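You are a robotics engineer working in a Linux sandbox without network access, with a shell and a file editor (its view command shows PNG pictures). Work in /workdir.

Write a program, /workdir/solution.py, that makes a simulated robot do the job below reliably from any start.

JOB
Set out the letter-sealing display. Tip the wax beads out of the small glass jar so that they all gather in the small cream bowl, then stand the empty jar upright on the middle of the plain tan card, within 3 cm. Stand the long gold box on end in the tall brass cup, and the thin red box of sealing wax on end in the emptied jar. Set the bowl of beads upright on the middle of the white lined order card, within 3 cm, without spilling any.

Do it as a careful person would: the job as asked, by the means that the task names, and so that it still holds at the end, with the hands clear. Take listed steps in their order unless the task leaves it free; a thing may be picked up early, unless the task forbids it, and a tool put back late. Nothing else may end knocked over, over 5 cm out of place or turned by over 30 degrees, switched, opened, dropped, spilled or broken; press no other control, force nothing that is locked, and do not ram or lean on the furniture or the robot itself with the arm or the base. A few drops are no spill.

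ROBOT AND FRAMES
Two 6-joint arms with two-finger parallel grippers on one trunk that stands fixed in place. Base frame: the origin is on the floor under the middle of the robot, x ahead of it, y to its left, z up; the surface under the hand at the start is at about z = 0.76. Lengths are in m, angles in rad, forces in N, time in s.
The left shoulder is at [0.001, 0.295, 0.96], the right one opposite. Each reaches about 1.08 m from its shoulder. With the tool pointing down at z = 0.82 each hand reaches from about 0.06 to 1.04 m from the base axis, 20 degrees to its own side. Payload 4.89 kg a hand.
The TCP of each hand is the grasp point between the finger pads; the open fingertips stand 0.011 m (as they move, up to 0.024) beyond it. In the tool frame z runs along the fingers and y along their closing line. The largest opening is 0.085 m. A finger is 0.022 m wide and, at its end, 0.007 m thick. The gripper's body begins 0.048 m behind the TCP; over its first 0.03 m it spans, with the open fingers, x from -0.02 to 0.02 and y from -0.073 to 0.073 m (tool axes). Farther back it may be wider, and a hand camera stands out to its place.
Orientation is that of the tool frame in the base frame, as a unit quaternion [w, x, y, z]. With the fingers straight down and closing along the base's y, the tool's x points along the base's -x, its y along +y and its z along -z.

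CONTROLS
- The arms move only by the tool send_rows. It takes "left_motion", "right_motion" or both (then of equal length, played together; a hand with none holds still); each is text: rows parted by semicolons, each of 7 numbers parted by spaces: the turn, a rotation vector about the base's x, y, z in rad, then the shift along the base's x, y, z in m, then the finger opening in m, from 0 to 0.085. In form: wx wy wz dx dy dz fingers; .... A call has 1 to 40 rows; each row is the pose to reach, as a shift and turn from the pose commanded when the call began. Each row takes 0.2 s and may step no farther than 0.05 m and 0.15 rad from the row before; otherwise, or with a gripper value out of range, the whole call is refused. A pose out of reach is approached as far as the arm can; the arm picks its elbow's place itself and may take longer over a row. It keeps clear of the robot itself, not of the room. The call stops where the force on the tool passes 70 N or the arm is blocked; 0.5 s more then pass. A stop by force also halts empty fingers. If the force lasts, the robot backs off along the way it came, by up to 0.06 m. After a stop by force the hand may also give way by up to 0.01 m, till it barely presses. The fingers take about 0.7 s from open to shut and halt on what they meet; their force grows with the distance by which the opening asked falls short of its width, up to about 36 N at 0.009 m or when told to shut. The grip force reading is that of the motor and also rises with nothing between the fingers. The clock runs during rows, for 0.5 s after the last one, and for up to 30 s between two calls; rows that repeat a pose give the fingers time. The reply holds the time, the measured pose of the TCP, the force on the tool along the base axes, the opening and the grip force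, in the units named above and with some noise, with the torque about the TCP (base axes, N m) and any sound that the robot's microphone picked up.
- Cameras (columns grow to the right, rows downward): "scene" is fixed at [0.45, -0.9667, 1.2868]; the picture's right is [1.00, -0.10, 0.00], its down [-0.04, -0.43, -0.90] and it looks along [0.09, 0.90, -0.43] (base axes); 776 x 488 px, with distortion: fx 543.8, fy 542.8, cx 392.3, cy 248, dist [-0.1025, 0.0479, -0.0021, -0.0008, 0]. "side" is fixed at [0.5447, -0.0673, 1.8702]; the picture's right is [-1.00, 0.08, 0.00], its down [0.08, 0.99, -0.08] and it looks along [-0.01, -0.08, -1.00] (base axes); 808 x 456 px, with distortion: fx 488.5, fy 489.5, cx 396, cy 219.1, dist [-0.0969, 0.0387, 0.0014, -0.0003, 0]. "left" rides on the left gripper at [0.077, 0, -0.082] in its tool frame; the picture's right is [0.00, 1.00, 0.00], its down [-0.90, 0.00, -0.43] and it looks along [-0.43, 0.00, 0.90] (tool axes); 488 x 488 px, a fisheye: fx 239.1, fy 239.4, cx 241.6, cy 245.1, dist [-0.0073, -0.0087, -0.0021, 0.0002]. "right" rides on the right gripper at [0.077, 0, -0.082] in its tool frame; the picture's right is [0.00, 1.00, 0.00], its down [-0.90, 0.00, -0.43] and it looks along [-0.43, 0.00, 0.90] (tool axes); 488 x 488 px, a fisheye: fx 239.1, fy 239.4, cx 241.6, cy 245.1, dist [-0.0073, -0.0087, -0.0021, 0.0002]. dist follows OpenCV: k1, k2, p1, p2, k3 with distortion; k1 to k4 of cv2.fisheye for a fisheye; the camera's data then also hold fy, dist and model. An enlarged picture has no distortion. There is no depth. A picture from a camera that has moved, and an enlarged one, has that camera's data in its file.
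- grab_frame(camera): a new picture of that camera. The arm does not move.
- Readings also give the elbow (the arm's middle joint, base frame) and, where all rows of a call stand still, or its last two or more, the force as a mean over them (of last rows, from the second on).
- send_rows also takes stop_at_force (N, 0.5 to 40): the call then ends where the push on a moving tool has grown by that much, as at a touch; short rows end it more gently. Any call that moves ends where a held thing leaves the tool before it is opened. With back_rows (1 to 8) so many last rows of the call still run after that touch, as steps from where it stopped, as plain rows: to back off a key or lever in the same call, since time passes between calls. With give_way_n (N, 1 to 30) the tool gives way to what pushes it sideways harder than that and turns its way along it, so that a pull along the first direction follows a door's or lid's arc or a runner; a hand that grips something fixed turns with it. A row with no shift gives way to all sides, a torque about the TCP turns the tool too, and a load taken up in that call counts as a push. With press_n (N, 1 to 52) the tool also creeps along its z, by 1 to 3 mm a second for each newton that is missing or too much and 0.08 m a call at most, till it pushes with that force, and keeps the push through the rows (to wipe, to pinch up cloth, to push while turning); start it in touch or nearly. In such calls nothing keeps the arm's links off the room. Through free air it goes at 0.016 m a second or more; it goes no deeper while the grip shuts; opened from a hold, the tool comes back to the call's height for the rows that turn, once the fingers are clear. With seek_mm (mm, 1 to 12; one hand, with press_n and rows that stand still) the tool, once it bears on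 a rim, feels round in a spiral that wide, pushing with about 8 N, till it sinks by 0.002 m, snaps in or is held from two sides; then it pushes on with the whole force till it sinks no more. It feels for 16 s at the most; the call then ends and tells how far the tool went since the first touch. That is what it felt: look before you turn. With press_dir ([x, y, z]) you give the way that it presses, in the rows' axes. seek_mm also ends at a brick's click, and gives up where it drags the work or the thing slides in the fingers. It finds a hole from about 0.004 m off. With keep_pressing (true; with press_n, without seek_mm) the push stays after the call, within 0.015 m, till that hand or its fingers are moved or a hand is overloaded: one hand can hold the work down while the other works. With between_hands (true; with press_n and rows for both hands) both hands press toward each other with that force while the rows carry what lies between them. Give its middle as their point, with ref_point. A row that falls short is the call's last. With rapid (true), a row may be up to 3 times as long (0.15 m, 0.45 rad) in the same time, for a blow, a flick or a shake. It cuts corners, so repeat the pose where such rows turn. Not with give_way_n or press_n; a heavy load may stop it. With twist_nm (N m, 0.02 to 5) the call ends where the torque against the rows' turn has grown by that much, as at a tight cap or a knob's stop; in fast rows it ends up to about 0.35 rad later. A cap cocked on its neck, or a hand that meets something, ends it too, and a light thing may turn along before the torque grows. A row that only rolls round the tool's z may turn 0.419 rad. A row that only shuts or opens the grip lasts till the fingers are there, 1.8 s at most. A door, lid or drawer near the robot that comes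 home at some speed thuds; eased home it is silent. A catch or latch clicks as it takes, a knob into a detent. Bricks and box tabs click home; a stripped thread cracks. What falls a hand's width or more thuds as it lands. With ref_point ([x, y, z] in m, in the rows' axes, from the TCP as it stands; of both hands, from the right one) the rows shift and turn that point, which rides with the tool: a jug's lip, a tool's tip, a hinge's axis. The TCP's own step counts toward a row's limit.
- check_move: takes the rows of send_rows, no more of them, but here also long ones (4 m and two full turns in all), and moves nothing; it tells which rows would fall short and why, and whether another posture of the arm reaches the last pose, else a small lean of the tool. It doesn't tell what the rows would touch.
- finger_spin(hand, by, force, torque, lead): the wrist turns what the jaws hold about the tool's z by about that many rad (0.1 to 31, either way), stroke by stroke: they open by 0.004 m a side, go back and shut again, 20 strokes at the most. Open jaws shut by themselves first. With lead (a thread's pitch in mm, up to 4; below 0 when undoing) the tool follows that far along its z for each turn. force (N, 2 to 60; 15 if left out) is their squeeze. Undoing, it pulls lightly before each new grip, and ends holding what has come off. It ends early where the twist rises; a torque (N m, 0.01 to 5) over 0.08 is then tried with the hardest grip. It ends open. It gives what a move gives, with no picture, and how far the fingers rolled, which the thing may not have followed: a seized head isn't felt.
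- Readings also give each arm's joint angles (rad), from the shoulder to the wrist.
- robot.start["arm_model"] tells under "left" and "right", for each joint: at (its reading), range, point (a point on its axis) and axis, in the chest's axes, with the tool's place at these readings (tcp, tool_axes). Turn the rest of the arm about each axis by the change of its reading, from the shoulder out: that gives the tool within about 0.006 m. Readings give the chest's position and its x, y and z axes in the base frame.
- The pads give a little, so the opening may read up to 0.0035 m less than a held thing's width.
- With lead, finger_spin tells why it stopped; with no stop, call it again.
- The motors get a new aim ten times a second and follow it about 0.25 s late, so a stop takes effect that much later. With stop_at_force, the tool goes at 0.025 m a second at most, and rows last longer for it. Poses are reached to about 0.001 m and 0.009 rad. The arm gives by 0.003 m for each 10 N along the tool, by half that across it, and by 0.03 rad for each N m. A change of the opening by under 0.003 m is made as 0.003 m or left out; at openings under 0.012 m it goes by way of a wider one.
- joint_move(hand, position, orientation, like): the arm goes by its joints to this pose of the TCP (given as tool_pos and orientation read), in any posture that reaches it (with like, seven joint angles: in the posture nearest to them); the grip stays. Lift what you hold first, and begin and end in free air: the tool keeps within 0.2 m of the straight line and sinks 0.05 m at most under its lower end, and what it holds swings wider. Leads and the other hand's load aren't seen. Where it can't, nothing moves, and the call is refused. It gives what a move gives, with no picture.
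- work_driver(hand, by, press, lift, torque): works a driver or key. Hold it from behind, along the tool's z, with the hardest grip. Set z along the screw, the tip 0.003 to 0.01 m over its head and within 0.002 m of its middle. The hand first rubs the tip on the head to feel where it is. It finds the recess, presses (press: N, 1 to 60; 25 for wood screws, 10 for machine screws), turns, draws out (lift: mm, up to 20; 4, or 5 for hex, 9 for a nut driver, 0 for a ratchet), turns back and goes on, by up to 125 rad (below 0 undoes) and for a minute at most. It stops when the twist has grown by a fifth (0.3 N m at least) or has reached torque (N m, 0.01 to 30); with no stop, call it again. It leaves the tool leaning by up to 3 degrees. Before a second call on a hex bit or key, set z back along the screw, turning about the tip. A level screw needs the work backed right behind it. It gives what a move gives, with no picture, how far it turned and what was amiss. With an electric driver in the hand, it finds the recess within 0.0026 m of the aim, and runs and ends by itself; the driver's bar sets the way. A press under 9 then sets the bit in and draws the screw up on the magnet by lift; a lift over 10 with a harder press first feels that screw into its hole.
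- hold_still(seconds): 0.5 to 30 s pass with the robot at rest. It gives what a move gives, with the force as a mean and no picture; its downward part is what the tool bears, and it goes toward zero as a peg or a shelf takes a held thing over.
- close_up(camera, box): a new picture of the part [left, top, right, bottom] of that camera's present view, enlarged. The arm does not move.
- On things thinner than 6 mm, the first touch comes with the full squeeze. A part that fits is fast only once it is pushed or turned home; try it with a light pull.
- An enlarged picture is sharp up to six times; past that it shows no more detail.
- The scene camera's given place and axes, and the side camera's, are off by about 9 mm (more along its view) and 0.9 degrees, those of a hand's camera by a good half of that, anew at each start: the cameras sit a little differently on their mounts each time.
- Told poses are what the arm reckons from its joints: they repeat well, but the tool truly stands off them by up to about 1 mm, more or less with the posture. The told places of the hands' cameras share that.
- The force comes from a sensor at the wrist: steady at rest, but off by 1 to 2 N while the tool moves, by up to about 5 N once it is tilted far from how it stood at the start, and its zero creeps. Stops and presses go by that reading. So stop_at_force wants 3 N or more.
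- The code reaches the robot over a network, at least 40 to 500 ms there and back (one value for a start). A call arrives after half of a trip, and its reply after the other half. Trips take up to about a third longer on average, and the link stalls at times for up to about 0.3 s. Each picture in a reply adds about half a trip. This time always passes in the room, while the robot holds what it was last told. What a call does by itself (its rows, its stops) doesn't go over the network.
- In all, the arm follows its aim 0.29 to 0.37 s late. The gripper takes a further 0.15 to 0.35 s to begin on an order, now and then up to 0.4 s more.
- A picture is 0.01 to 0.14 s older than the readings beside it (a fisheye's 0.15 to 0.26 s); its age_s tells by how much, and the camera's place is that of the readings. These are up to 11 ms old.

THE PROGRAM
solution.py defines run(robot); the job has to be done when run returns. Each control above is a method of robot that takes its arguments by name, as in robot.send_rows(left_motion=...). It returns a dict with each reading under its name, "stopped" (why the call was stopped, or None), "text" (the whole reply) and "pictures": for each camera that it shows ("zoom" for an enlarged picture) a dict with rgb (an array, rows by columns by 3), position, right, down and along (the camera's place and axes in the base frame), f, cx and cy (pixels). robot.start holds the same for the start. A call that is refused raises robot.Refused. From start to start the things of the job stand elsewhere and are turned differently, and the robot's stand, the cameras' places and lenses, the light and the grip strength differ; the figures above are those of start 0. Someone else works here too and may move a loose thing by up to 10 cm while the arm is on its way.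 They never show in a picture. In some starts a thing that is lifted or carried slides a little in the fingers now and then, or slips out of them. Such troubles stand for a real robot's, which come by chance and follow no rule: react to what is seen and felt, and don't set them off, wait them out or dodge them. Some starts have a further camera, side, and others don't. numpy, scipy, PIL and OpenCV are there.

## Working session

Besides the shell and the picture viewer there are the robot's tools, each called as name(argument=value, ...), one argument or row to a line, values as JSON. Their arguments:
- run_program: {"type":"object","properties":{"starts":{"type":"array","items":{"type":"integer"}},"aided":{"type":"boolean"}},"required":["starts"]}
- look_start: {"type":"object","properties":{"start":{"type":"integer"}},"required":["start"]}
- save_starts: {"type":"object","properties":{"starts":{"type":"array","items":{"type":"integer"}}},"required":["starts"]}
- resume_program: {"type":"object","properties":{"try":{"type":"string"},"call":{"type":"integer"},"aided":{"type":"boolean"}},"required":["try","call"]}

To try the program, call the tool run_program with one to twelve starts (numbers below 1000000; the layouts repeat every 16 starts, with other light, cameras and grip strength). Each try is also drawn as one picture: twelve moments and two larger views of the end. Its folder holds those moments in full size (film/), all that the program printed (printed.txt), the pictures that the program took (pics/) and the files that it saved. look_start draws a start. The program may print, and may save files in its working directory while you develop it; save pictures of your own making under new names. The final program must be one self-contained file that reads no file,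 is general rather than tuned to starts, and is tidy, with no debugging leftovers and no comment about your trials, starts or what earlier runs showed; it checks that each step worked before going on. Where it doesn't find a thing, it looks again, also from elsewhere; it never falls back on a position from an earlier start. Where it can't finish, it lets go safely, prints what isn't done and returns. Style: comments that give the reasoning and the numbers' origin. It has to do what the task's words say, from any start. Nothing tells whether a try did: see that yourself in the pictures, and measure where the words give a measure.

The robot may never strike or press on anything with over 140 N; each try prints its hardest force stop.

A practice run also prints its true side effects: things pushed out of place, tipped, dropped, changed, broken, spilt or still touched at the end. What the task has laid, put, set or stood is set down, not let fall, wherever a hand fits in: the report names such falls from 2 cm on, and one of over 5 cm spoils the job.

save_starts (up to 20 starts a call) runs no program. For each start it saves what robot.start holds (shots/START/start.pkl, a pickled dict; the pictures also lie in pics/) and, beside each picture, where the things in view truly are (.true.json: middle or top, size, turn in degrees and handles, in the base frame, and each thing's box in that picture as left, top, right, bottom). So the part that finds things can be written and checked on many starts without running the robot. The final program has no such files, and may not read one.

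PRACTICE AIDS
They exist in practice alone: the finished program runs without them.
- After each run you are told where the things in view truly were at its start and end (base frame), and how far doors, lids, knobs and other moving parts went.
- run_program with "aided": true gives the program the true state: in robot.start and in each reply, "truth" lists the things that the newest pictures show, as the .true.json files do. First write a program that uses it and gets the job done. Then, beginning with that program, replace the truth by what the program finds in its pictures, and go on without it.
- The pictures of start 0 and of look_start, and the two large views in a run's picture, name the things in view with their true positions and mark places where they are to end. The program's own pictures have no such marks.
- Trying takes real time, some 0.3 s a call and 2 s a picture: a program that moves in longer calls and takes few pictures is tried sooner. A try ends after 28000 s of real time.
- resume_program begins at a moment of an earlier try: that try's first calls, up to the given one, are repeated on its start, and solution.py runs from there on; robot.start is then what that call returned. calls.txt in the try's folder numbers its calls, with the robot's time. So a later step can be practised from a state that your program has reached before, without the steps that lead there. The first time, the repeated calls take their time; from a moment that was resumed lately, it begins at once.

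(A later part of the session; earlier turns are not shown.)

run_program(
  starts=[192,193,194,195,196,197,198,199,200,201,202,203],
)

```text
start 192: the program ran to its end; ended at 1077 s after 556 calls; force stops 0; side effects: none; picture: runs/032_start192/film.png
truly, at the start (base frame, m): wax bead jar middle [0.408, -0.303, 0.802], turned 60.0 degrees; small bowl middle [0.336, -0.167, 0.784], turned 77.0 degrees; kraft card middle [0.55, 0.03, 0.76], turned -93.0 degrees; gold sticker box middle [0.867, 0.083, 0.775], turned -92.0 degrees; brass cup top [1.024, -0.077, 0.764], turned -90.0 degrees; sealing wax box middle [0.887, -0.027, 0.783], turned 7.0 degrees; bead jar top [0.408, -0.303, 0.764], turned 60.0 degrees; order card middle [0.75, -0.205, 0.76], turned -88.0 degrees; backing card middle [0.59, -0.36, 0.761], turned -92.0 degrees; small print middle [0.744, -0.37, 0.761], its own corners [[0.675, -0.328, 0.76], [0.678, -0.417, 0.76], [0.813, -0.413, 0.76], [0.81, -0.323, 0.76]], 100% lying open; sticker pack middle [0.546, 0.245, 0.817], turned -90.0 degrees; sticker pack middle [0.574, 0.25, 0.819], turned -90.0 degrees; ink pad middle [0.59, -0.23, 0.768], turned -90.0 degrees; sticker pack middle [0.588, 0.255, 0.821], turned -90.0 degrees; paste pot lid middle [0.82, -0.5, 0.787], turned -90.0 degrees; sticker pack middle [0.632, 0.232, 0.825], turned -90.0 degrees
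truly, at the end (base frame, m): wax bead jar middle [0.549, 0.031, 0.803], turned 71.0 degrees; small bowl middle [0.749, -0.205, 0.785], turned 14.0 degrees; kraft card middle [0.55, 0.03, 0.76], turned -93.0 degrees; gold sticker box middle [1.034, -0.077, 0.814], turned 180.0 degrees; brass cup top [1.024, -0.077, 0.764], turned -90.0 degrees; sealing wax box middle [0.55, 0.031, 0.819], turned 12.0 degrees; bead jar top [0.549, 0.031, 0.765], turned 71.0 degrees; order card middle [0.75, -0.205, 0.76], turned -88.0 degrees; wrapping cloth middle [0.389, -0.581, 0.76], its own corners [[0.233, -0.422, 0.761], [0.231, -0.725, 0.761], [0.535, -0.733, 0.761], [0.537, -0.431, 0.761]], 100% lying open
truly, parts that move: postal scale tare button slides from 0 (shut) to 2 (open) mm: -0 at the start, -0 to -0 on the way, -0 at the end; stamp frame slides from 0 (shut) to 14 (open) mm: -0 at the start, -0 to -0 on the way, -0 at the end; top pink notebook cover turns from 0 (shut) to 180 (open) degrees: -0 at the start, -0 to -0 on the way, -0 at the end
Mishap: there is no room to take the red box
Mishap: the gold box has slid in the fingers
Mishap: the gold box isn't where it was
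Mishap: the right arm stopped: stopped in row 14 (right hand): the held thing left the tool; the commanded pose is now the measured one
Mishap: the gold box isn't to be seen
Mishap: there is no room to take the gold box
Mishap: the right arm stopped: stopped in row 7 (right hand): the held thing left the tool; the commanded pose is now the measured one

start 193: the program ran to its end; ended at 449 s after 256 calls; force stops 0; side effects: none; picture: runs/032_start193/film.png
truly, at the start (base frame, m): wax bead jar middle [0.372, -0.21, 0.802], turned 49.0 degrees; small bowl middle [0.371, 0.079, 0.784], turned 124.0 degrees; kraft card middle [0.5, 0.08, 0.76], turned -93.0 degrees; gold sticker box middle [0.817, 0.133, 0.775], turned -92.0 degrees; brass cup top [0.974, -0.027, 0.764], turned -90.0 degrees; sealing wax box middle [0.812, 0.172, 0.783], turned -90.0 degrees; bead jar top [0.372, -0.21, 0.764], turned 49.0 degrees; order card middle [0.7, -0.155, 0.76], turned -88.0 degrees; ink pad middle [0.54, -0.18, 0.768], turned -90.0 degrees; backing card middle [0.54, -0.31, 0.761], turned -92.0 degrees; sticker pack middle [0.582, 0.282, 0.825], turned -90.0 degrees; sticker pack middle [0.609, 0.284, 0.822], turned -90.0 degrees; small print middle [0.694, -0.32, 0.761], its own corners [[0.625, -0.278, 0.76], [0.628, -0.367, 0.76], [0.763, -0.363, 0.76], [0.76, -0.273, 0.76]], 100% lying open; sticker pack middle [0.595, 0.295, 0.819], turned -90.0 degrees; sticker pack middle [0.566, 0.298, 0.817], turned -90.0 degrees; sticker pack middle [0.538, 0.305, 0.821], turned -90.0 degrees
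truly, at the end (base frame, m): wax bead jar middle [0.499, 0.08, 0.803], turned 37.0 degrees; small bowl middle [0.7, -0.156, 0.785], turned 89.0 degrees; kraft card middle [0.5, 0.08, 0.76], turned -93.0 degrees; gold sticker box middle [0.98, -0.027, 0.814], turned 89.0 degrees; brass cup top [0.974, -0.027, 0.764], turned -90.0 degrees; sealing wax box middle [0.498, 0.08, 0.819], turned 174.0 degrees; bead jar top [0.499, 0.08, 0.765], turned 37.0 degrees; order card middle [0.7, -0.155, 0.76], turned -88.0 degrees; wrapping cloth middle [0.339, -0.531, 0.76], its own corners [[0.183, -0.372, 0.761], [0.181, -0.675, 0.761], [0.485, -0.683, 0.761], [0.487, -0.381, 0.761]], 100% lying open; sticker pack middle [0.496, 0.295, 0.817], turned -90.0 degrees; sticker pack middle [0.524, 0.3, 0.819], turned -90.0 degrees; sticker pack middle [0.538, 0.305, 0.821], turned -90.0 degrees; sticker pack middle [0.552, 0.313, 0.817], turned -90.0 degrees
truly, parts that move: stamp frame slides from 0 (shut) to 14 (open) mm: -0 at the start, -0 to -0 on the way, -0 at the end; postal scale tare button slides from 0 (shut) to 2 (open) mm: -0 at the start, -0 to -0 on the way, -0 at the end

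start 194: the program ran to its end; ended at 562 s after 248 calls; force stops 0; side effects: none; picture: runs/032_start194/film.png
truly, at the start (base frame, m): wax bead jar middle [0.375, -0.347, 0.802], turned -123.0 degrees; small bowl middle [0.337, -0.056, 0.784], turned -24.0 degrees; kraft card middle [0.5, 0.03, 0.76], turned -93.0 degrees; gold sticker box middle [0.817, 0.083, 0.775], turned -92.0 degrees; brass cup top [0.974, -0.077, 0.764], turned -90.0 degrees; sealing wax box middle [0.812, 0.122, 0.783], turned -90.0 degrees; bead jar top [0.375, -0.347, 0.764], turned -123.0 degrees; order card middle [0.7, -0.205, 0.76], turned -88.0 degrees; backing card middle [0.54, -0.36, 0.761], turned -92.0 degrees; sticker pack middle [0.582, 0.232, 0.825], turned -90.0 degrees; sticker pack middle [0.609, 0.234, 0.822], turned -90.0 degrees; sticker pack middle [0.538, 0.255, 0.821], turned -90.0 degrees; sticker pack middle [0.524, 0.25, 0.819], turned -90.0 degrees; sticker pack middle [0.566, 0.248, 0.817], turned -90.0 degrees; sticker pack middle [0.595, 0.245, 0.819], turned -90.0 degrees; sticker pack middle [0.496, 0.245, 0.817], turned -90.0 degrees
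truly, at the end (base frame, m): wax bead jar middle [0.5, 0.031, 0.803], turned -112.0 degrees; small bowl middle [0.7, -0.205, 0.785], turned -72.0 degrees; kraft card middle [0.5, 0.03, 0.76], turned -93.0 degrees; gold sticker box middle [0.98, -0.077, 0.814], turned 90.0 degrees; brass cup top [0.974, -0.077, 0.764], turned -90.0 degrees; sealing wax box middle [0.501, 0.031, 0.819], turned 162.0 degrees; bead jar top [0.5, 0.031, 0.765], turned -112.0 degrees; order card middle [0.7, -0.205, 0.76], turned -88.0 degrees; wrapping cloth middle [0.339, -0.581, 0.76], its own corners [[0.183, -0.422, 0.761], [0.181, -0.725, 0.761], [0.485, -0.733, 0.761], [0.487, -0.431, 0.761]], 100% lying open; postal scale tare button middle [0.529, -0.655, 0.779], slid to -0.0 (shut 0.0, open 0.002)
truly, parts that move: postal scale tare button slides from 0 (shut) to 2 (open) mm: -0 at the start, -0 to -0 on the way, -0 at the end; stamp frame slides from 0 (shut) to 14 (open) mm: -0 at the start, -0 to -0 on the way, -0 at the end; top pink notebook cover turns from 0 (shut) to 180 (open) degrees: -0 at the start, -0 to -0 on the way, -0 at the end

start 195: the program ran to its end; ended at 407 s after 227 calls; force stops 0; side effects: none; picture: runs/032_start195/film.png
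truly, at the start (base frame, m): wax bead jar middle [0.398, -0.371, 0.802], turned -176.0 degrees; small bowl middle [0.376, -0.196, 0.784], turned -156.0 degrees; kraft card middle [0.55, -0.02, 0.76], turned -93.0 degrees; gold sticker box middle [0.87, -0.053, 0.775], turned 6.0 degrees; brass cup top [1.024, -0.127, 0.764], turned -90.0 degrees; sealing wax box middle [0.862, 0.072, 0.783], turned -90.0 degrees; bead jar top [0.398, -0.371, 0.764], turned -176.0 degrees; order card middle [0.75, -0.255, 0.76], turned -88.0 degrees; sticker pack middle [0.546, 0.195, 0.817], turned -90.0 degrees; sticker pack middle [0.632, 0.182, 0.825], turned -90.0 degrees; sticker pack middle [0.574, 0.2, 0.819], turned -90.0 degrees; sticker pack middle [0.588, 0.205, 0.821], turned -90.0 degrees; sticker pack middle [0.616, 0.198, 0.817], turned -90.0 degrees; sticker pack middle [0.602, 0.213, 0.817], turned -90.0 degrees; sticker pack middle [0.659, 0.184, 0.822], turned -90.0 degrees; sticker pack middle [0.645, 0.195, 0.819], turned -90.0 degrees
truly, at the end (base frame, m): wax bead jar middle [0.55, -0.02, 0.803], turned -163.0 degrees; small bowl middle [0.749, -0.254, 0.785], turned 158.0 degrees; kraft card middle [0.55, -0.02, 0.76], turned -93.0 degrees; gold sticker box middle [1.03, -0.126, 0.814], turned 102.0 degrees; brass cup top [1.024, -0.127, 0.764], turned -90.0 degrees; sealing wax box middle [0.55, -0.021, 0.819], turned -150.0 degrees; bead jar top [0.55, -0.02, 0.765], turned -163.0 degrees; order card middle [0.75, -0.255, 0.76], turned -88.0 degrees; wrapping cloth middle [0.389, -0.631, 0.76], its own corners [[0.233, -0.472, 0.761], [0.231, -0.775, 0.761], [0.535, -0.783, 0.761], [0.537, -0.481, 0.761]], 100% lying open
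truly, parts that move: postal scale tare button slides from 0 (shut) to 2 (open) mm: -0 at the start, -0 to -0 on the way, -0 at the end; stamp frame slides from 0 (shut) to 14 (open) mm: -0 at the start, -0 to -0 on the way, -0 at the end; top pink notebook cover turns from 0 (shut) to 180 (open) degrees: -0 at the start, -0 to -0 on the way, -0 at the end

start 196: the program ran to its end; ended at 537 s after 309 calls; force stops 0; side effects: none; picture: runs/032_start196/film.png
truly, at the start (base frame, m): wax bead jar middle [0.332, -0.214, 0.802], turned -44.0 degrees; small bowl middle [0.315, -0.095, 0.784], turned 96.0 degrees; kraft card middle [0.5, 0.08, 0.76], turned -93.0 degrees; gold sticker box middle [0.817, 0.133, 0.775], turned -92.0 degrees; brass cup top [0.974, -0.027, 0.764], turned -90.0 degrees; sealing wax box middle [0.812, 0.172, 0.783], turned -90.0 degrees; bead jar top [0.332, -0.214, 0.764], turned -44.0 degrees; order card middle [0.7, -0.155, 0.76], turned -88.0 degrees; sticker pack middle [0.582, 0.282, 0.825], turned -90.0 degrees; sticker pack middle [0.524, 0.3, 0.819], turned -90.0 degrees; sticker pack middle [0.538, 0.305, 0.821], turned -90.0 degrees; sticker pack middle [0.496, 0.295, 0.817], turned -90.0 degrees; sticker pack middle [0.566, 0.298, 0.817], turned -90.0 degrees; sticker pack middle [0.609, 0.284, 0.822], turned -90.0 degrees; sticker pack middle [0.552, 0.313, 0.817], turned -90.0 degrees; sticker pack middle [0.595, 0.295, 0.819], turned -90.0 degrees
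truly, at the end (base frame, m): wax bead jar middle [0.5, 0.08, 0.803], turned -68.0 degrees; small bowl middle [0.7, -0.153, 0.785], turned 60.0 degrees; kraft card middle [0.5, 0.08, 0.76], turned -93.0 degrees; gold sticker box middle [0.979, -0.028, 0.814], turned 90.0 degrees; brass cup top [0.974, -0.027, 0.764], turned -90.0 degrees; sealing wax box middle [0.5, 0.079, 0.819], turned 174.0 degrees; bead jar top [0.5, 0.08, 0.765], turned -68.0 degrees; order card middle [0.7, -0.155, 0.76], turned -88.0 degrees; wrapping cloth middle [0.339, -0.531, 0.76], its own corners [[0.183, -0.372, 0.761], [0.181, -0.675, 0.761], [0.485, -0.683, 0.761], [0.487, -0.381, 0.761]], 100% lying open; postal scale tare button middle [0.529, -0.605, 0.779], slid to -0.0 (shut 0.0, open 0.002); sticker pack middle [0.496, 0.295, 0.817], turned -90.0 degrees; sticker pack middle [0.524, 0.3, 0.819], turned -90.0 degrees; sticker pack middle [0.538, 0.305, 0.821], turned -90.0 degrees; sticker pack middle [0.552, 0.313, 0.817], turned -90.0 degrees
truly, parts that move: stamp frame slides from 0 (shut) to 14 (open) mm: -0 at the start, -0 to -0 on the way, -0 at the end; postal scale tare button slides from 0 (shut) to 2 (open) mm: -0 at the start, -0 to -0 on the way, -0 at the end
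Mishap: the right arm stopped: stopped in row 9 (right hand): the held thing left the tool; the commanded pose is now the measured one

start 197: the program ran to its end; ended at 450 s after 250 calls; force stops 0; side effects: none; picture: runs/032_start197/film.png
truly, at the start (base frame, m): wax bead jar middle [0.357, -0.213, 0.802], turned -75.0 degrees; small bowl middle [0.346, 0.091, 0.784], turned -26.0 degrees; kraft card middle [0.5, 0.18, 0.76], turned -93.0 degrees; gold sticker box middle [0.817, 0.233, 0.775], turned -92.0 degrees; brass cup top [0.974, 0.073, 0.764], turned -90.0 degrees; sealing wax box middle [0.812, 0.272, 0.783], turned -90.0 degrees; bead jar top [0.357, -0.213, 0.764], turned -75.0 degrees; order card middle [0.7, -0.055, 0.76], turned -88.0 degrees; sticker pack middle [0.582, 0.382, 0.825], turned -90.0 degrees; sticker pack middle [0.609, 0.384, 0.822], turned -90.0 degrees; sticker pack middle [0.538, 0.405, 0.821], turned -90.0 degrees; sticker pack middle [0.595, 0.395, 0.819], turned -90.0 degrees; sticker pack middle [0.566, 0.398, 0.817], turned -90.0 degrees; sticker pack middle [0.524, 0.4, 0.819], turned -90.0 degrees; sticker pack middle [0.552, 0.413, 0.817], turned -90.0 degrees; backing card middle [0.54, -0.21, 0.761], turned -92.0 degrees
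truly, at the end (base frame, m): wax bead jar middle [0.5, 0.18, 0.803], turned -165.0 degrees; small bowl middle [0.7, -0.055, 0.785], turned -60.0 degrees; kraft card middle [0.5, 0.18, 0.76], turned -93.0 degrees; gold sticker box middle [0.985, 0.072, 0.814], turned 90.0 degrees; brass cup top [0.974, 0.073, 0.764], turned -90.0 degrees; sealing wax box middle [0.502, 0.178, 0.819], turned -162.0 degrees; bead jar top [0.5, 0.18, 0.765], turned -165.0 degrees; order card middle [0.7, -0.055, 0.76], turned -88.0 degrees; sticker pack middle [0.496, 0.395, 0.817], turned -90.0 degrees; sticker pack middle [0.524, 0.4, 0.819], turned -90.0 degrees; sticker pack middle [0.538, 0.405, 0.821], turned -90.0 degrees; wrapping cloth middle [0.339, -0.431, 0.76], its own corners [[0.183, -0.272, 0.761], [0.181, -0.575, 0.761], [0.485, -0.583, 0.761], [0.487, -0.281, 0.761]], 100% lying open; sticker pack middle [0.552, 0.413, 0.817], turned -90.0 degrees; postal scale tare button middle [0.529, -0.505, 0.779], slid to -0.0 (shut 0.0, open 0.002); sticker pack middle [0.566, 0.398, 0.817], turned -90.0 degrees; sticker pack middle [0.582, 0.382, 0.825], turned -90.0 degrees
truly, parts that move: postal scale tare button slides from 0 (shut) to 2 (open) mm: -0 at the start, -0 to -0 on the way, -0 at the end; stamp frame slides from 0 (shut) to 14 (open) mm: -0 at the start, -0 to -0 on the way, -0 at the end; second small drawer slides from 0 (shut) to 50 (open) mm: 0 at the start, 0 to 0 on the way, 0 at the end

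start 198: the program ran to its end; ended at 450 s after 236 calls; force stops 0; side effects: none; picture: runs/032_start198/film.png
truly, at the start (base frame, m): wax bead jar middle [0.382, -0.141, 0.802], turned -137.0 degrees; small bowl middle [0.321, 0.156, 0.784], turned 63.0 degrees; kraft card middle [0.5, 0.18, 0.76], turned -93.0 degrees; gold sticker box middle [0.816, 0.125, 0.775], turned -169.0 degrees; brass cup top [0.974, 0.073, 0.764], turned -90.0 degrees; sealing wax box middle [0.812, 0.272, 0.783], turned -90.0 degrees; bead jar top [0.382, -0.141, 0.764], turned -137.0 degrees; order card middle [0.7, -0.055, 0.76], turned -88.0 degrees; sticker pack middle [0.609, 0.384, 0.822], turned -90.0 degrees; sticker pack middle [0.582, 0.382, 0.825], turned -90.0 degrees; sticker pack middle [0.595, 0.395, 0.819], turned -90.0 degrees; sticker pack middle [0.566, 0.398, 0.817], turned -90.0 degrees; sticker pack middle [0.552, 0.413, 0.817], turned -90.0 degrees; sticker pack middle [0.538, 0.405, 0.821], turned -90.0 degrees; clear lid middle [0.742, 0.427, 0.81], turned -91.0 degrees; sticker pack middle [0.524, 0.4, 0.819], turned -90.0 degrees
truly, at the end (base frame, m): wax bead jar middle [0.501, 0.181, 0.803], turned 114.0 degrees; small bowl middle [0.7, -0.056, 0.785], turned 26.0 degrees; kraft card middle [0.5, 0.18, 0.76], turned -93.0 degrees; gold sticker box middle [0.98, 0.075, 0.814], turned -79.0 degrees; brass cup top [0.974, 0.073, 0.764], turned -90.0 degrees; sealing wax box middle [0.503, 0.178, 0.819], turned -161.0 degrees; bead jar top [0.501, 0.181, 0.765], turned 114.0 degrees; order card middle [0.7, -0.055, 0.76], turned -88.0 degrees; sticker pack middle [0.496, 0.395, 0.817], turned -90.0 degrees; sticker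 pack middle [0.524, 0.4, 0.819], turned -90.0 degrees; sticker pack middle [0.538, 0.405, 0.821], turned -90.0 degrees; wrapping cloth middle [0.339, -0.431, 0.76], its own corners [[0.183, -0.272, 0.761], [0.181, -0.575, 0.761], [0.485, -0.583, 0.761], [0.487, -0.281, 0.761]], 100% lying open; sticker pack middle [0.552, 0.413, 0.817], turned -90.0 degrees; postal scale tare button middle [0.529, -0.505, 0.779], slid to -0.0 (shut 0.0, open 0.002); sticker pack middle [0.566, 0.398, 0.817], turned -90.0 degrees; sticker pack middle [0.582, 0.382, 0.825], turned -90.0 degrees
truly, parts that move: postal scale tare button slides from 0 (shut) to 2 (open) mm: -0 at the start, -0 to -0 on the way, -0 at the end; stamp frame slides from 0 (shut) to 14 (open) mm: -0 at the start, -0 to -0 on the way, -0 at the end; second small drawer slides from 0 (shut) to 50 (open) mm: 0 at the start, 0 to 0 on the way, 0 at the end

start 199: the program ran to its end; ended at 454 s after 247 calls; force stops 0; side effects: none; picture: runs/032_start199/film.png
truly, at the start (base frame, m): wax bead jar middle [0.284, -0.266, 0.802], turned -153.0 degrees; small bowl middle [0.363, 0.016, 0.784], turned -97.0 degrees; kraft card middle [0.5, 0.08, 0.76], turned -93.0 degrees; gold sticker box middle [0.817, 0.133, 0.775], turned -92.0 degrees; brass cup top [0.974, -0.027, 0.764], turned -90.0 degrees; sealing wax box middle [0.812, 0.172, 0.783], turned -90.0 degrees; bead jar top [0.284, -0.266, 0.764], turned -153.0 degrees; order card middle [0.7, -0.155, 0.76], turned -88.0 degrees; backing card middle [0.54, -0.31, 0.761], turned -92.0 degrees; small print middle [0.694, -0.32, 0.761], its own corners [[0.625, -0.278, 0.76], [0.628, -0.367, 0.76], [0.763, -0.363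, 0.76], [0.76, -0.273, 0.76]], 100% lying open; sticker pack middle [0.496, 0.295, 0.817], turned -90.0 degrees; sticker pack middle [0.524, 0.3, 0.819], turned -90.0 degrees; paste pot lid middle [0.77, -0.45, 0.787], turned -90.0 degrees; ink pad middle [0.54, -0.18, 0.768], turned -90.0 degrees; sticker pack middle [0.582, 0.282, 0.825], turned -90.0 degrees; sticker pack middle [0.538, 0.305, 0.821], turned -90.0 degrees
truly, at the end (base frame, m): wax bead jar middle [0.499, 0.082, 0.803], turned 146.0 degrees; small bowl middle [0.699, -0.155, 0.785], turned -132.0 degrees; kraft card middle [0.5, 0.08, 0.76], turned -93.0 degrees; gold sticker box middle [0.979, -0.025, 0.814], turned 90.0 degrees; brass cup top [0.974, -0.027, 0.764], turned -90.0 degrees; sealing wax box middle [0.5, 0.084, 0.819], turned 162.0 degrees; bead jar top [0.499, 0.082, 0.765], turned 146.0 degrees; order card middle [0.7, -0.155, 0.76], turned -88.0 degrees; wrapping cloth middle [0.339, -0.531, 0.76], its own corners [[0.183, -0.372, 0.761], [0.181, -0.675, 0.761], [0.485, -0.683, 0.761], [0.487, -0.381, 0.761]], 100% lying open; postal scale tare button middle [0.529, -0.605, 0.779], slid to -0.0 (shut 0.0, open 0.002); sticker pack middle [0.496, 0.295, 0.817], turned -90.0 degrees; sticker pack middle [0.524, 0.3, 0.819], turned -90.0 degrees; sticker pack middle [0.538, 0.305, 0.821], turned -90.0 degrees; sticker pack middle [0.552, 0.313, 0.817], turned -90.0 degrees
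truly, parts that move: stamp frame slides from 0 (shut) to 14 (open) mm: -0 at the start, -0 to -0 on the way, -0 at the end; postal scale tare button slides from 0 (shut) to 2 (open) mm: -0 at the start, -0 to -0 on the way, -0 at the end

start 200: the program ran to its end; ended at 431 s after 250 calls; force stops 0; side effects: none; picture: runs/032_start200/film.png
truly, at the start (base frame, m): wax bead jar middle [0.342, -0.199, 0.802], turned 172.0 degrees; small bowl middle [0.321, 0.051, 0.784], turned 69.0 degrees; kraft card middle [0.5, 0.08, 0.76], turned -93.0 degrees; gold sticker box middle [0.817, 0.133, 0.775], turned -92.0 degrees; brass cup top [0.974, -0.027, 0.764], turned -90.0 degrees; sealing wax box middle [0.812, 0.172, 0.783], turned -90.0 degrees; bead jar top [0.342, -0.199, 0.764], turned 172.0 degrees; order card middle [0.7, -0.155, 0.76], turned -88.0 degrees; sticker pack middle [0.582, 0.282, 0.825], turned -90.0 degrees; sticker pack middle [0.609, 0.284, 0.822], turned -90.0 degrees; sticker pack middle [0.524, 0.3, 0.819], turned -90.0 degrees; sticker pack middle [0.538, 0.305, 0.821], turned -90.0 degrees; sticker pack middle [0.496, 0.295, 0.817], turned -90.0 degrees; sticker pack middle [0.566, 0.298, 0.817], turned -90.0 degrees; sticker pack middle [0.595, 0.295, 0.819], turned -90.0 degrees; sticker pack middle [0.552, 0.313, 0.817], turned -90.0 degrees
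truly, at the end (base frame, m): wax bead jar middle [0.5, 0.082, 0.803], turned 64.0 degrees; small bowl middle [0.7, -0.154, 0.785], turned 21.0 degrees; kraft card middle [0.5, 0.08, 0.76], turned -93.0 degrees; gold sticker box middle [0.98, -0.026, 0.814], turned 89.0 degrees; brass cup top [0.974, -0.027, 0.764], turned -90.0 degrees; sealing wax box middle [0.503, 0.084, 0.819], turned 162.0 degrees; bead jar top [0.5, 0.082, 0.765], turned 64.0 degrees; order card middle [0.7, -0.155, 0.76], turned -88.0 degrees; wrapping cloth middle [0.339, -0.531, 0.76], its own corners [[0.183, -0.372, 0.761], [0.181, -0.675, 0.761], [0.485, -0.683, 0.761], [0.487, -0.381, 0.761]], 100% lying open; sticker pack middle [0.496, 0.295, 0.817], turned -90.0 degrees; sticker pack middle [0.524, 0.3, 0.819], turned -90.0 degrees; sticker pack middle [0.538, 0.305, 0.821], turned -90.0 degrees; sticker pack middle [0.552, 0.313, 0.817], turned -90.0 degrees
truly, parts that move: stamp frame slides from 0 (shut) to 14 (open) mm: -0 at the start, -0 to -0 on the way, -0 at the end; postal scale tare button slides from 0 (shut) to 2 (open) mm: -0 at the start, -0 to -0 on the way, -0 at the end

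start 201: the program ran to its end; ended at 557 s after 246 calls; force stops 0; side effects: none; picture: runs/032_start201/film.png
truly, at the start (base frame, m): wax bead jar middle [0.392, -0.202, 0.802], turned -23.0 degrees; small bowl middle [0.421, -0.02, 0.784], turned -84.0 degrees; kraft card middle [0.55, 0.08, 0.76], turned -93.0 degrees; gold sticker box middle [0.867, 0.133, 0.775], turned -92.0 degrees; brass cup top [1.024, -0.027, 0.764], turned -90.0 degrees; sealing wax box middle [0.862, 0.172, 0.783], turned -90.0 degrees; bead jar top [0.392, -0.202, 0.764], turned -23.0 degrees; order card middle [0.75, -0.155, 0.76], turned -88.0 degrees; sticker pack middle [0.546, 0.295, 0.817], turned -90.0 degrees; sticker pack middle [0.574, 0.3, 0.819], turned -90.0 degrees; sticker pack middle [0.588, 0.305, 0.821], turned -90.0 degrees; sticker pack middle [0.632, 0.282, 0.825], turned -90.0 degrees; sticker pack middle [0.616, 0.298, 0.817], turned -90.0 degrees; sticker pack middle [0.602, 0.313, 0.817], turned -90.0 degrees; sticker pack middle [0.645, 0.295, 0.819], turned -90.0 degrees; sticker pack middle [0.659, 0.284, 0.822], turned -90.0 degrees
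truly, at the end (base frame, m): wax bead jar middle [0.549, 0.078, 0.803], turned -11.0 degrees; small bowl middle [0.75, -0.153, 0.785], turned -132.0 degrees; kraft card middle [0.55, 0.08, 0.76], turned -93.0 degrees; gold sticker box middle [1.031, -0.023, 0.814], turned 107.0 degrees; brass cup top [1.024, -0.027, 0.764], turned -90.0 degrees; sealing wax box middle [0.549, 0.079, 0.819], turned -162.0 degrees; bead jar top [0.549, 0.078, 0.765], turned -11.0 degrees; order card middle [0.75, -0.155, 0.76], turned -88.0 degrees; wrapping cloth middle [0.389, -0.531, 0.76], its own corners [[0.233, -0.372, 0.761], [0.231, -0.675, 0.761], [0.535, -0.683, 0.761], [0.537, -0.381, 0.761]], 100% lying open; postal scale tare button middle [0.579, -0.605, 0.779], slid to -0.0 (shut 0.0, open 0.002); sticker pack middle [0.546, 0.295, 0.817], turned -90.0 degrees
truly, parts that move: stamp frame slides from 0 (shut) to 14 (open) mm: -0 at the start, -0 to -0 on the way, -0 at the end; postal scale tare button slides from 0 (shut) to 2 (open) mm: -0 at the start, -0 to -0 on the way, -0 at the end

start 202: the program ran to its end; ended at 572 s after 303 calls; force stops 0; side effects: none; picture: runs/032_start202/film.png
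truly, at the start (base frame, m): wax bead jar middle [0.308, -0.352, 0.802], turned -57.0 degrees; small bowl middle [0.456, -0.149, 0.784], turned -84.0 degrees; kraft card middle [0.55, -0.02, 0.76], turned -93.0 degrees; gold sticker box middle [0.866, -0.015, 0.775], turned -2.0 degrees; brass cup top [1.024, -0.127, 0.764], turned -90.0 degrees; sealing wax box middle [0.862, 0.072, 0.783], turned -90.0 degrees; bead jar top [0.308, -0.352, 0.764], turned -57.0 degrees; order card middle [0.75, -0.255, 0.76], turned -88.0 degrees; backing card middle [0.59, -0.41, 0.761], turned -92.0 degrees; ink pad middle [0.59, -0.28, 0.768], turned -90.0 degrees; sticker pack middle [0.546, 0.195, 0.817], turned -90.0 degrees; small print middle [0.744, -0.42, 0.761], its own corners [[0.675, -0.378, 0.76], [0.678, -0.467, 0.76], [0.813, -0.463, 0.76], [0.81, -0.373, 0.76]], 100% lying open; sticker pack middle [0.574, 0.2, 0.819], turned -90.0 degrees
truly, at the end (base frame, m): wax bead jar middle [0.551, -0.02, 0.803], turned -47.0 degrees; small bowl middle [0.749, -0.256, 0.785], turned -85.0 degrees; kraft card middle [0.55, -0.02, 0.76], turned -93.0 degrees; gold sticker box middle [1.03, -0.125, 0.814], turned 102.0 degrees; brass cup top [1.024, -0.127, 0.764], turned -90.0 degrees; sealing wax box middle [0.552, -0.02, 0.819], turned -150.0 degrees; bead jar top [0.551, -0.02, 0.765], turned -47.0 degrees; order card middle [0.75, -0.255, 0.76], turned -88.0 degrees; wrapping cloth middle [0.389, -0.631, 0.76], its own corners [[0.233, -0.472, 0.761], [0.231, -0.775, 0.761], [0.535, -0.783, 0.761], [0.537, -0.481, 0.761]], 100% lying open
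truly, parts that move: wrapping drawer slides from 0 (shut) to 300 (open) mm: 0 at the start, 0 to 0 on the way, 0 at the end; stamp frame slides from 0 (shut) to 14 (open) mm: -0 at the start, -0 to -0 on the way, -0 at the end; postal scale tare button slides from 0 (shut) to 2 (open) mm: -0 at the start, -0 to -0 on the way, -0 at the end; top pink notebook cover turns from 0 (shut) to 180 (open) degrees: -0 at the start, -0 to -0 on the way, -0 at the end
Mishap: the gold box has slid in the fingers

start 203: the program ran to its end; ended at 430 s after 235 calls; force stops 0; side effects: none; picture: runs/032_start203/film.png
truly, at the start (base frame, m): wax bead jar middle [0.387, -0.345, 0.802], turned 152.0 degrees; small bowl middle [0.344, -0.031, 0.784], turned 66.0 degrees; kraft card middle [0.5, 0.03, 0.76], turned -93.0 degrees; gold sticker box middle [0.81, -0.04, 0.775], turned 176.0 degrees; brass cup top [0.974, -0.077, 0.764], turned -90.0 degrees; sealing wax box middle [0.812, 0.122, 0.783], turned -90.0 degrees; bead jar top [0.387, -0.345, 0.764], turned 152.0 degrees; order card middle [0.7, -0.205, 0.76], turned -88.0 degrees; sticker pack middle [0.496, 0.245, 0.817], turned -90.0 degrees; sticker pack middle [0.524, 0.25, 0.819], turned -90.0 degrees; sticker pack middle [0.582, 0.232, 0.825], turned -90.0 degrees; sticker pack middle [0.538, 0.255, 0.821], turned -90.0 degrees; sticker pack middle [0.566, 0.248, 0.817], turned -90.0 degrees; sticker pack middle [0.552, 0.263, 0.817], turned -90.0 degrees; sticker pack middle [0.609, 0.234, 0.822], turned -90.0 degrees; sticker pack middle [0.595, 0.245, 0.819], turned -90.0 degrees
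truly, at the end (base frame, m): wax bead jar middle [0.5, 0.029, 0.803], turned 152.0 degrees; small bowl middle [0.699, -0.204, 0.785], turned 31.0 degrees; kraft card middle [0.5, 0.03, 0.76], turned -93.0 degrees; gold sticker box middle [0.981, -0.083, 0.814], turned 66.0 degrees; brass cup top [0.974, -0.077, 0.764], turned -90.0 degrees; sealing wax box middle [0.5, 0.028, 0.819], turned 162.0 degrees; bead jar top [0.5, 0.029, 0.765], turned 152.0 degrees; order card middle [0.7, -0.205, 0.76], turned -88.0 degrees; wrapping cloth middle [0.339, -0.581, 0.76], its own corners [[0.183, -0.422, 0.761], [0.181, -0.725, 0.761], [0.485, -0.733, 0.761], [0.487, -0.431, 0.761]], 100% lying open; postal scale tare button middle [0.529, -0.655, 0.779], slid to -0.0 (shut 0.0, open 0.002)
truly, parts that move: stamp frame slides from 0 (shut) to 14 (open) mm: -0 at the start, -0 to -0 on the way, -0 at the end; postal scale tare button slides from 0 (shut) to 2 (open) mm: -0 at the start, -0 to -0 on the way, -0 at the end; top pink notebook cover turns from 0 (shut) to 180 (open) degrees: -0 at the start, -0 to -0 on the way, -0 at the end
```

```bash
cd /workdir; grep -v "s0.00" runs/032_start192/log.txt | cut -c1-135 | awk 'NR>28' | head -170
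```

```text
#94 t204 held glass jar [0.5516 0.0275 0.8268]/2 d1.4 turn 1.6
#94 t204 hang 0.0000 0
#97 t211 STOP send_rows stopped in row 9 (right hand): the force on the tool changed by as much as 
#97 t211 down 0.0012 [-0.2 -0.8  0.7] [ 0.   -0.1  -0.05]
#99 t213 low glass jar [0.5499 0.0295 0.8047]
#100 t215 released 0.0853 0.0850
#105 t225 spot jar [0.5496 0.0304 0.8025] s1.00
#105 t225 beads jar 0.0000
#105 t225 spot tan card [0.5507 0.0297 0.7605] s1.00
#105 t225 grasp red box INF
#105 t225 TROUBLE there is no room to take the red box
#131 t268 seek red box [ 0.8875 -0.0275  0.783 ] s1.00
#131 t268 found red box [ 0.8857 -0.0274  0.7853] s0.91
#131 t268 level 0.8401
#131 t268 grasp gold box cost 5.46 right head -1 lean 22 open 0.052 [0.8224 0.0829 0.7983]
#136 t290 spot gold box [0.867  0.0827 0.7755] s1.00
#136 t290 spot cup [ 1.0261 -0.0785  0.764 ] s1.00
#136 t290 spot red box [ 0.8874 -0.0273  0.783 ] s1.00
#139 t294 spot gold box [0.8675 0.0824 0.7755] s1.00
#139 t294 spot cup [0.9558 0.0424 0.764 ] s0.19
#139 t294 spot red box [ 0.8875 -0.0278  0.783 ] s1.00
#141 t300 width 0.0372 25.7
#144 t302 zoom  s1.91 panel 0.00
#144 t302 held gold box [0.8676 0.0822 0.7765]/0 d0.8 turn 0.6
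#148 t308 zoom  s1.23 panel 37.09
#149 t308 zoom  s1.32 panel 37.09
#149 t308 held gold box [0.8476 0.0831 0.8646]/34 d30.5 turn 33.3
#149 t308 spot cup [ 1.0262 -0.0784  0.764 ] s1.00
#149 t308 TROUBLE the gold box has slid in the fingers
#151 t311 mishap gold box [0.8468 0.083  0.8643]
#151 t311 width 0.0376 23.6 [0.8123 0.084  0.9162]
#156 t315 zoom  s1.34 panel 37.09
#156 t315 held gold box [0.8477 0.0831 0.8646]/34 d0.0 turn 0.0
#159 t326 STOP send_rows stopped in row 15 (right hand): the force on the tool changed by as much as
#159 t326 down -0.0039 [-0.8  0.9  0.7] [-0.14 -0.06 -0.1 ]
#161 t328 low gold box [0.8749 0.0761 0.7845]
#162 t330 released 0.0437 0.0430
#188 t375 seek gold box [0.8726 0.0762 0.7755] s1.00
#188 t375 found gold box [0.872  0.0757 0.7774] s0.98
#188 t375 level 0.9727
#188 t375 grasp gold box cost 4.88 right head 0 lean 22 open 0.052 [0.8286 0.0761 0.7983]
#193 t398 spot gold box [0.8725 0.0759 0.7755] s1.00
#193 t398 spot cup [ 1.0262 -0.0789  0.764 ] s1.00
#193 t398 spot red box [ 0.8875 -0.0277  0.783 ] s1.00
#196 t402 spot gold box [0.8644 0.1053 0.7755] s1.00
#196 t402 TROUBLE the gold box isn't where it was
#222 t446 seek gold box [0.864  0.1057 0.7755] s1.00
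#222 t446 found gold box [0.8638 0.1052 0.7775] s0.90
#222 t446 level 0.9371
#222 t446 grasp gold box cost 1.16 left head -178 lean 12 open 0.052 [0.864  0.1057 0.7877]
#226 t460 spot gold box [0.864  0.1057 0.7755] s1.00
#226 t460 spot red box [ 0.8871 -0.0278  0.783 ] s1.00
#229 t464 spot gold box [0.864  0.1063 0.7755] s1.00
#229 t464 spot red box [ 0.8873 -0.0276  0.783 ] s1.00
#231 t471 width 0.0372 25.4
#231 t471 shift [ 0.0125 -0.0217  0.    ]
#234 t478 STOP send_rows stopped in row 9 (left hand): the force on the tool changed by as much as w
#235 t480 released 0.0433 0.0430
#238 t485 spot gold box [0.8761 0.0834 0.7755] s1.00
#238 t485 grasp gold box cost 4.76 right head 1 lean 22 open 0.052 [0.8321 0.0826 0.7983]
#243 t501 spot gold box [0.8762 0.0832 0.7755] s1.00
#243 t501 spot cup [ 1.0258 -0.0785  0.764 ] s1.00
#243 t501 spot red box [ 0.8874 -0.0272  0.783 ] s1.00
#246 t505 spot gold box [0.8762 0.0828 0.7755] s1.00
#246 t505 spot cup [0.9386 0.026  0.764 ] s0.17
#246 t505 spot red box [ 0.8872 -0.0279  0.783 ] s1.00
#248 t512 width 0.0376 25.4
#251 t513 zoom  s1.86 panel 0.00
#251 t513 held gold box [0.8776 0.0818 0.7752]/1 d0.3 turn 0.2
#252 t518 STOP send_rows stopped in row 14 (right hand): the held thing left the tool; the commanded
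#252 t518 TROUBLE the right arm stopped: stopped in row 14 (right hand): the held thing left the tool; the commanded pose is now the me
#254 t519 mishap gold box [0.8656 0.0821 0.893 ]
#254 t519 width 0.0273 0.1 [0.8215 0.081  0.9161]
#256 t523 released 0.0433 0.0430
#282 t568 seek gold box [0.9422 0.0037 0.7755] s0.60
#282 t568 found gold box [0.8225 0.0849 0.8098] s0.36
#282 t568 level 0.4666
#287 t584 seek gold box [0.9422 0.0037 0.7755] s0.60
#291 t593 seek gold box [0.9422 0.0037 0.7755] s0.60
#295 t602 seek gold box [0.9422 0.0037 0.7755] s0.60
#299 t613 seek gold box [0.9422 0.0037 0.7755] s0.60
#303 t622 seek gold box [0.9422 0.0037 0.7755] s0.60
#307 t632 seek gold box [0.9422 0.0037 0.7755] s0.60
#311 t642 seek gold box [0.9422 0.0037 0.7755] s0.60
#315 t652 seek gold box [0.9416 0.0036 0.7755] s0.62
#320 t669 seek gold box [0.9416 0.0036 0.7755] s0.62
#320 t669 TROUBLE the gold box isn't to be seen
#345 t706 seek gold box [0.9405 0.0024 0.7755] s0.94
#345 t706 found gold box [0.8203 0.0883 0.8109] s0.51
#345 t706 level 0.5330
#345 t706 grasp gold box INF
#345 t706 TROUBLE there is no room to take the gold box
#370 t744 seek gold box [ 0.9433 -0.0009  0.7755] s0.72
#370 t744 found gold box [0.8195 0.0887 0.8105] s0.77
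#370 t744 level 0.5360
#370 t744 grasp gold box cost 1.98 right head -37 lean 47 open 0.045 [0.8198 0.0732 0.8546]
#375 t764 spot gold box [0.8203 0.0898 0.8105] s1.00
#375 t764 spot red box [0.7885 0.0671 0.783 ] s0.11
#378 t768 spot gold box [0.8204 0.0902 0.8105] s1.00
#378 t768 spot red box [ 0.8873 -0.0266  0.783 ] s1.00
#380 t774 width 0.0309 25.7
#383 t775 zoom  s1.34 panel 0.00
#383 t775 held gold box [0.8198 0.0877 0.813 ]/89 d3.0 turn 0.7
#387 t782 zoom  s1.20 panel 29.69
#387 t782 held gold box [0.821  0.0662 0.9225]/89 d0.3 turn 0.3
#387 t782 aim cup 0.8583 180.0000
#391 t787 zoom  s1.82 panel 29.69
#391 t787 held gold box [0.8958 0.0109 0.9865]/76 d6.2 turn 0.5
#391 t787 spot cup [ 1.0259 -0.0766  0.764 ] s1.00
#391 t787 aim cup 0.6294 180.0000
#395 t792 zoom  s1.60 panel 29.69
#395 t792 held gold box [ 0.9635 -0.0384  0.976 ]/79 d3.3 turn 0.7
#395 t792 spot cup [ 1.026  -0.0768  0.764 ] s1.00
#399 t797 zoom  s1.68 panel 29.69
#399 t797 held gold box [ 1.0271 -0.0772  0.9303]/91 d1.9 turn 0.7
#399 t797 spot cup [ 1.026  -0.0767  0.764 ] s1.00
#399 t797 hang 0.0034 0
#402 t808 down 0.0000 [-0.6  0.1  1.4] [-0.09  0.03 -0.09]
#404 t810 low gold box [ 1.0318 -0.0771  0.8174]
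#405 t812 released 0.0363 0.0360
#410 t825 spot cup [ 1.025  -0.0769  0.764 ] s1.00
#410 t825 end gold box NONE s1.00
#410 t825 grasp red box cost 2.08 right head 98 lean 22 open 0.028 [ 0.8928 -0.0683  0.8048]
#414 t833 spot red box [ 0.8877 -0.0276  0.783 ] s1.00
#414 t833 spot cup [ 1.0266 -0.0774  0.764 ] s1.00
#417 t837 spot red box [ 0.8877 -0.0277  0.783 ] s1.00
#417 t837 spot cup [ 1.0272 -0.0775  0.764 ] s1.00
#419 t843 width 0.0141 26.0
#422 t844 zoom  s1.55 panel 0.00
#422 t844 held red box [ 0.8883 -0.0271  0.7833]/0 d0.2 turn 0.3
#426 t850 zoom  s1.45 panel 9.60
#426 t850 held red box [ 0.8905 -0.0427  0.8736]/1 d27.9 turn 0.9
#426 t850 spot jar [ 0.6515 -0.0041  0.8025] s0.62
#426 t850 aim jar 1.1276 168.0000
#430 t856 zoom  s1.35 panel 9.60
#430 t856 held red box [ 0.7916 -0.0272  0.9424]/28 d2.0 turn 0.2
#434 t861 zoom  s1.43 panel 9.60
#434 t861 held red box [ 0.7043 -0.0116  0.9514]/53 d2.0 turn 0.2
#434 t861 spot jar [0.6314 0.0391 0.8025] s0.37
#435 t864 STOP send_rows stopped in row 7 (right hand): the held thing left the tool; the commanded 
#435 t864 SOUND heard: thud
#435 t864 TROUBLE the right arm stopped: stopped in row 7 (right hand): the held thing left the tool; the commanded pose is now the mea
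#437 t865 mishap red box [0.6289 0.0081 0.9631]
#437 t865 width 0.0040 0.1 [0.5939 0.0124 1.014 ]
#439 t869 released 0.0189 0.0190
#464 t908 seek red box [0.6242 0.0207 0.767 ] s0.44
#464 t908 found red box [0.6395 0.0198 0.7951] s0.84
#464 t908 level 0.3511
#464 t908 grasp red box cost 2.48 left head -179 lean 5 open 0.060 [0.6638 0.0199 0.8344]
#469 t925 spot red box [0.6399 0.0203 0.7951] s1.00
#469 t925 spot jar [0.549  0.0311 0.8025] s1.00
#472 t929 spot red box [0.6391 0.0203 0.7951] s1.00
#472 t929 spot jar [0.5491 0.031  0.8025] s1.00
#474 t935 width 0.0460 25.4
#476 t937 held red box [0.639  0.0202 0.7942]/34 d0.0 turn 0.0
#479 t942 held red box [0.6371 0.0201 0.9139]/34 d0.0 turn 0.0
#479 t942 spot jar [0.5489 0.0311 0.8025] s1.00
#479 t942 aim jar 0.6126 192.0000
#482 t947 held red box [0.591  0.0299 0.9516]/64 d0.0 turn 0.0
#482 t947 spot jar [0.5497 0.0311 0.8025] s1.00
#485 t951 held red box [0.5495 0.0316 0.9185]/90 d0.0 turn 0.0
#485 t951 spot jar [0.5503 0.0317 0.8025] s1.00
#485 t951 hang 0.0065 0
#488 t961 down 0.0000 [1.2 1.8 0.9] [-0.18  0.26 -0.14]
#490 t962 low red box [0.5497 0.0311 0.8245]
#491 t964 released 0.0512 0.0510
#496 t975 spot jar [0.5487 0.0308 0.8025] s1.00
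#496 t975 end red box NONE s1.00
#496 t975 grasp bowl cost 0.31 right head -24 lean 13 open 0.022 [ 0.3855 -0.189   0.808 ]
#501 t987 spot bowl [ 0.3371 -0.1686  0.7845] s1.00
```

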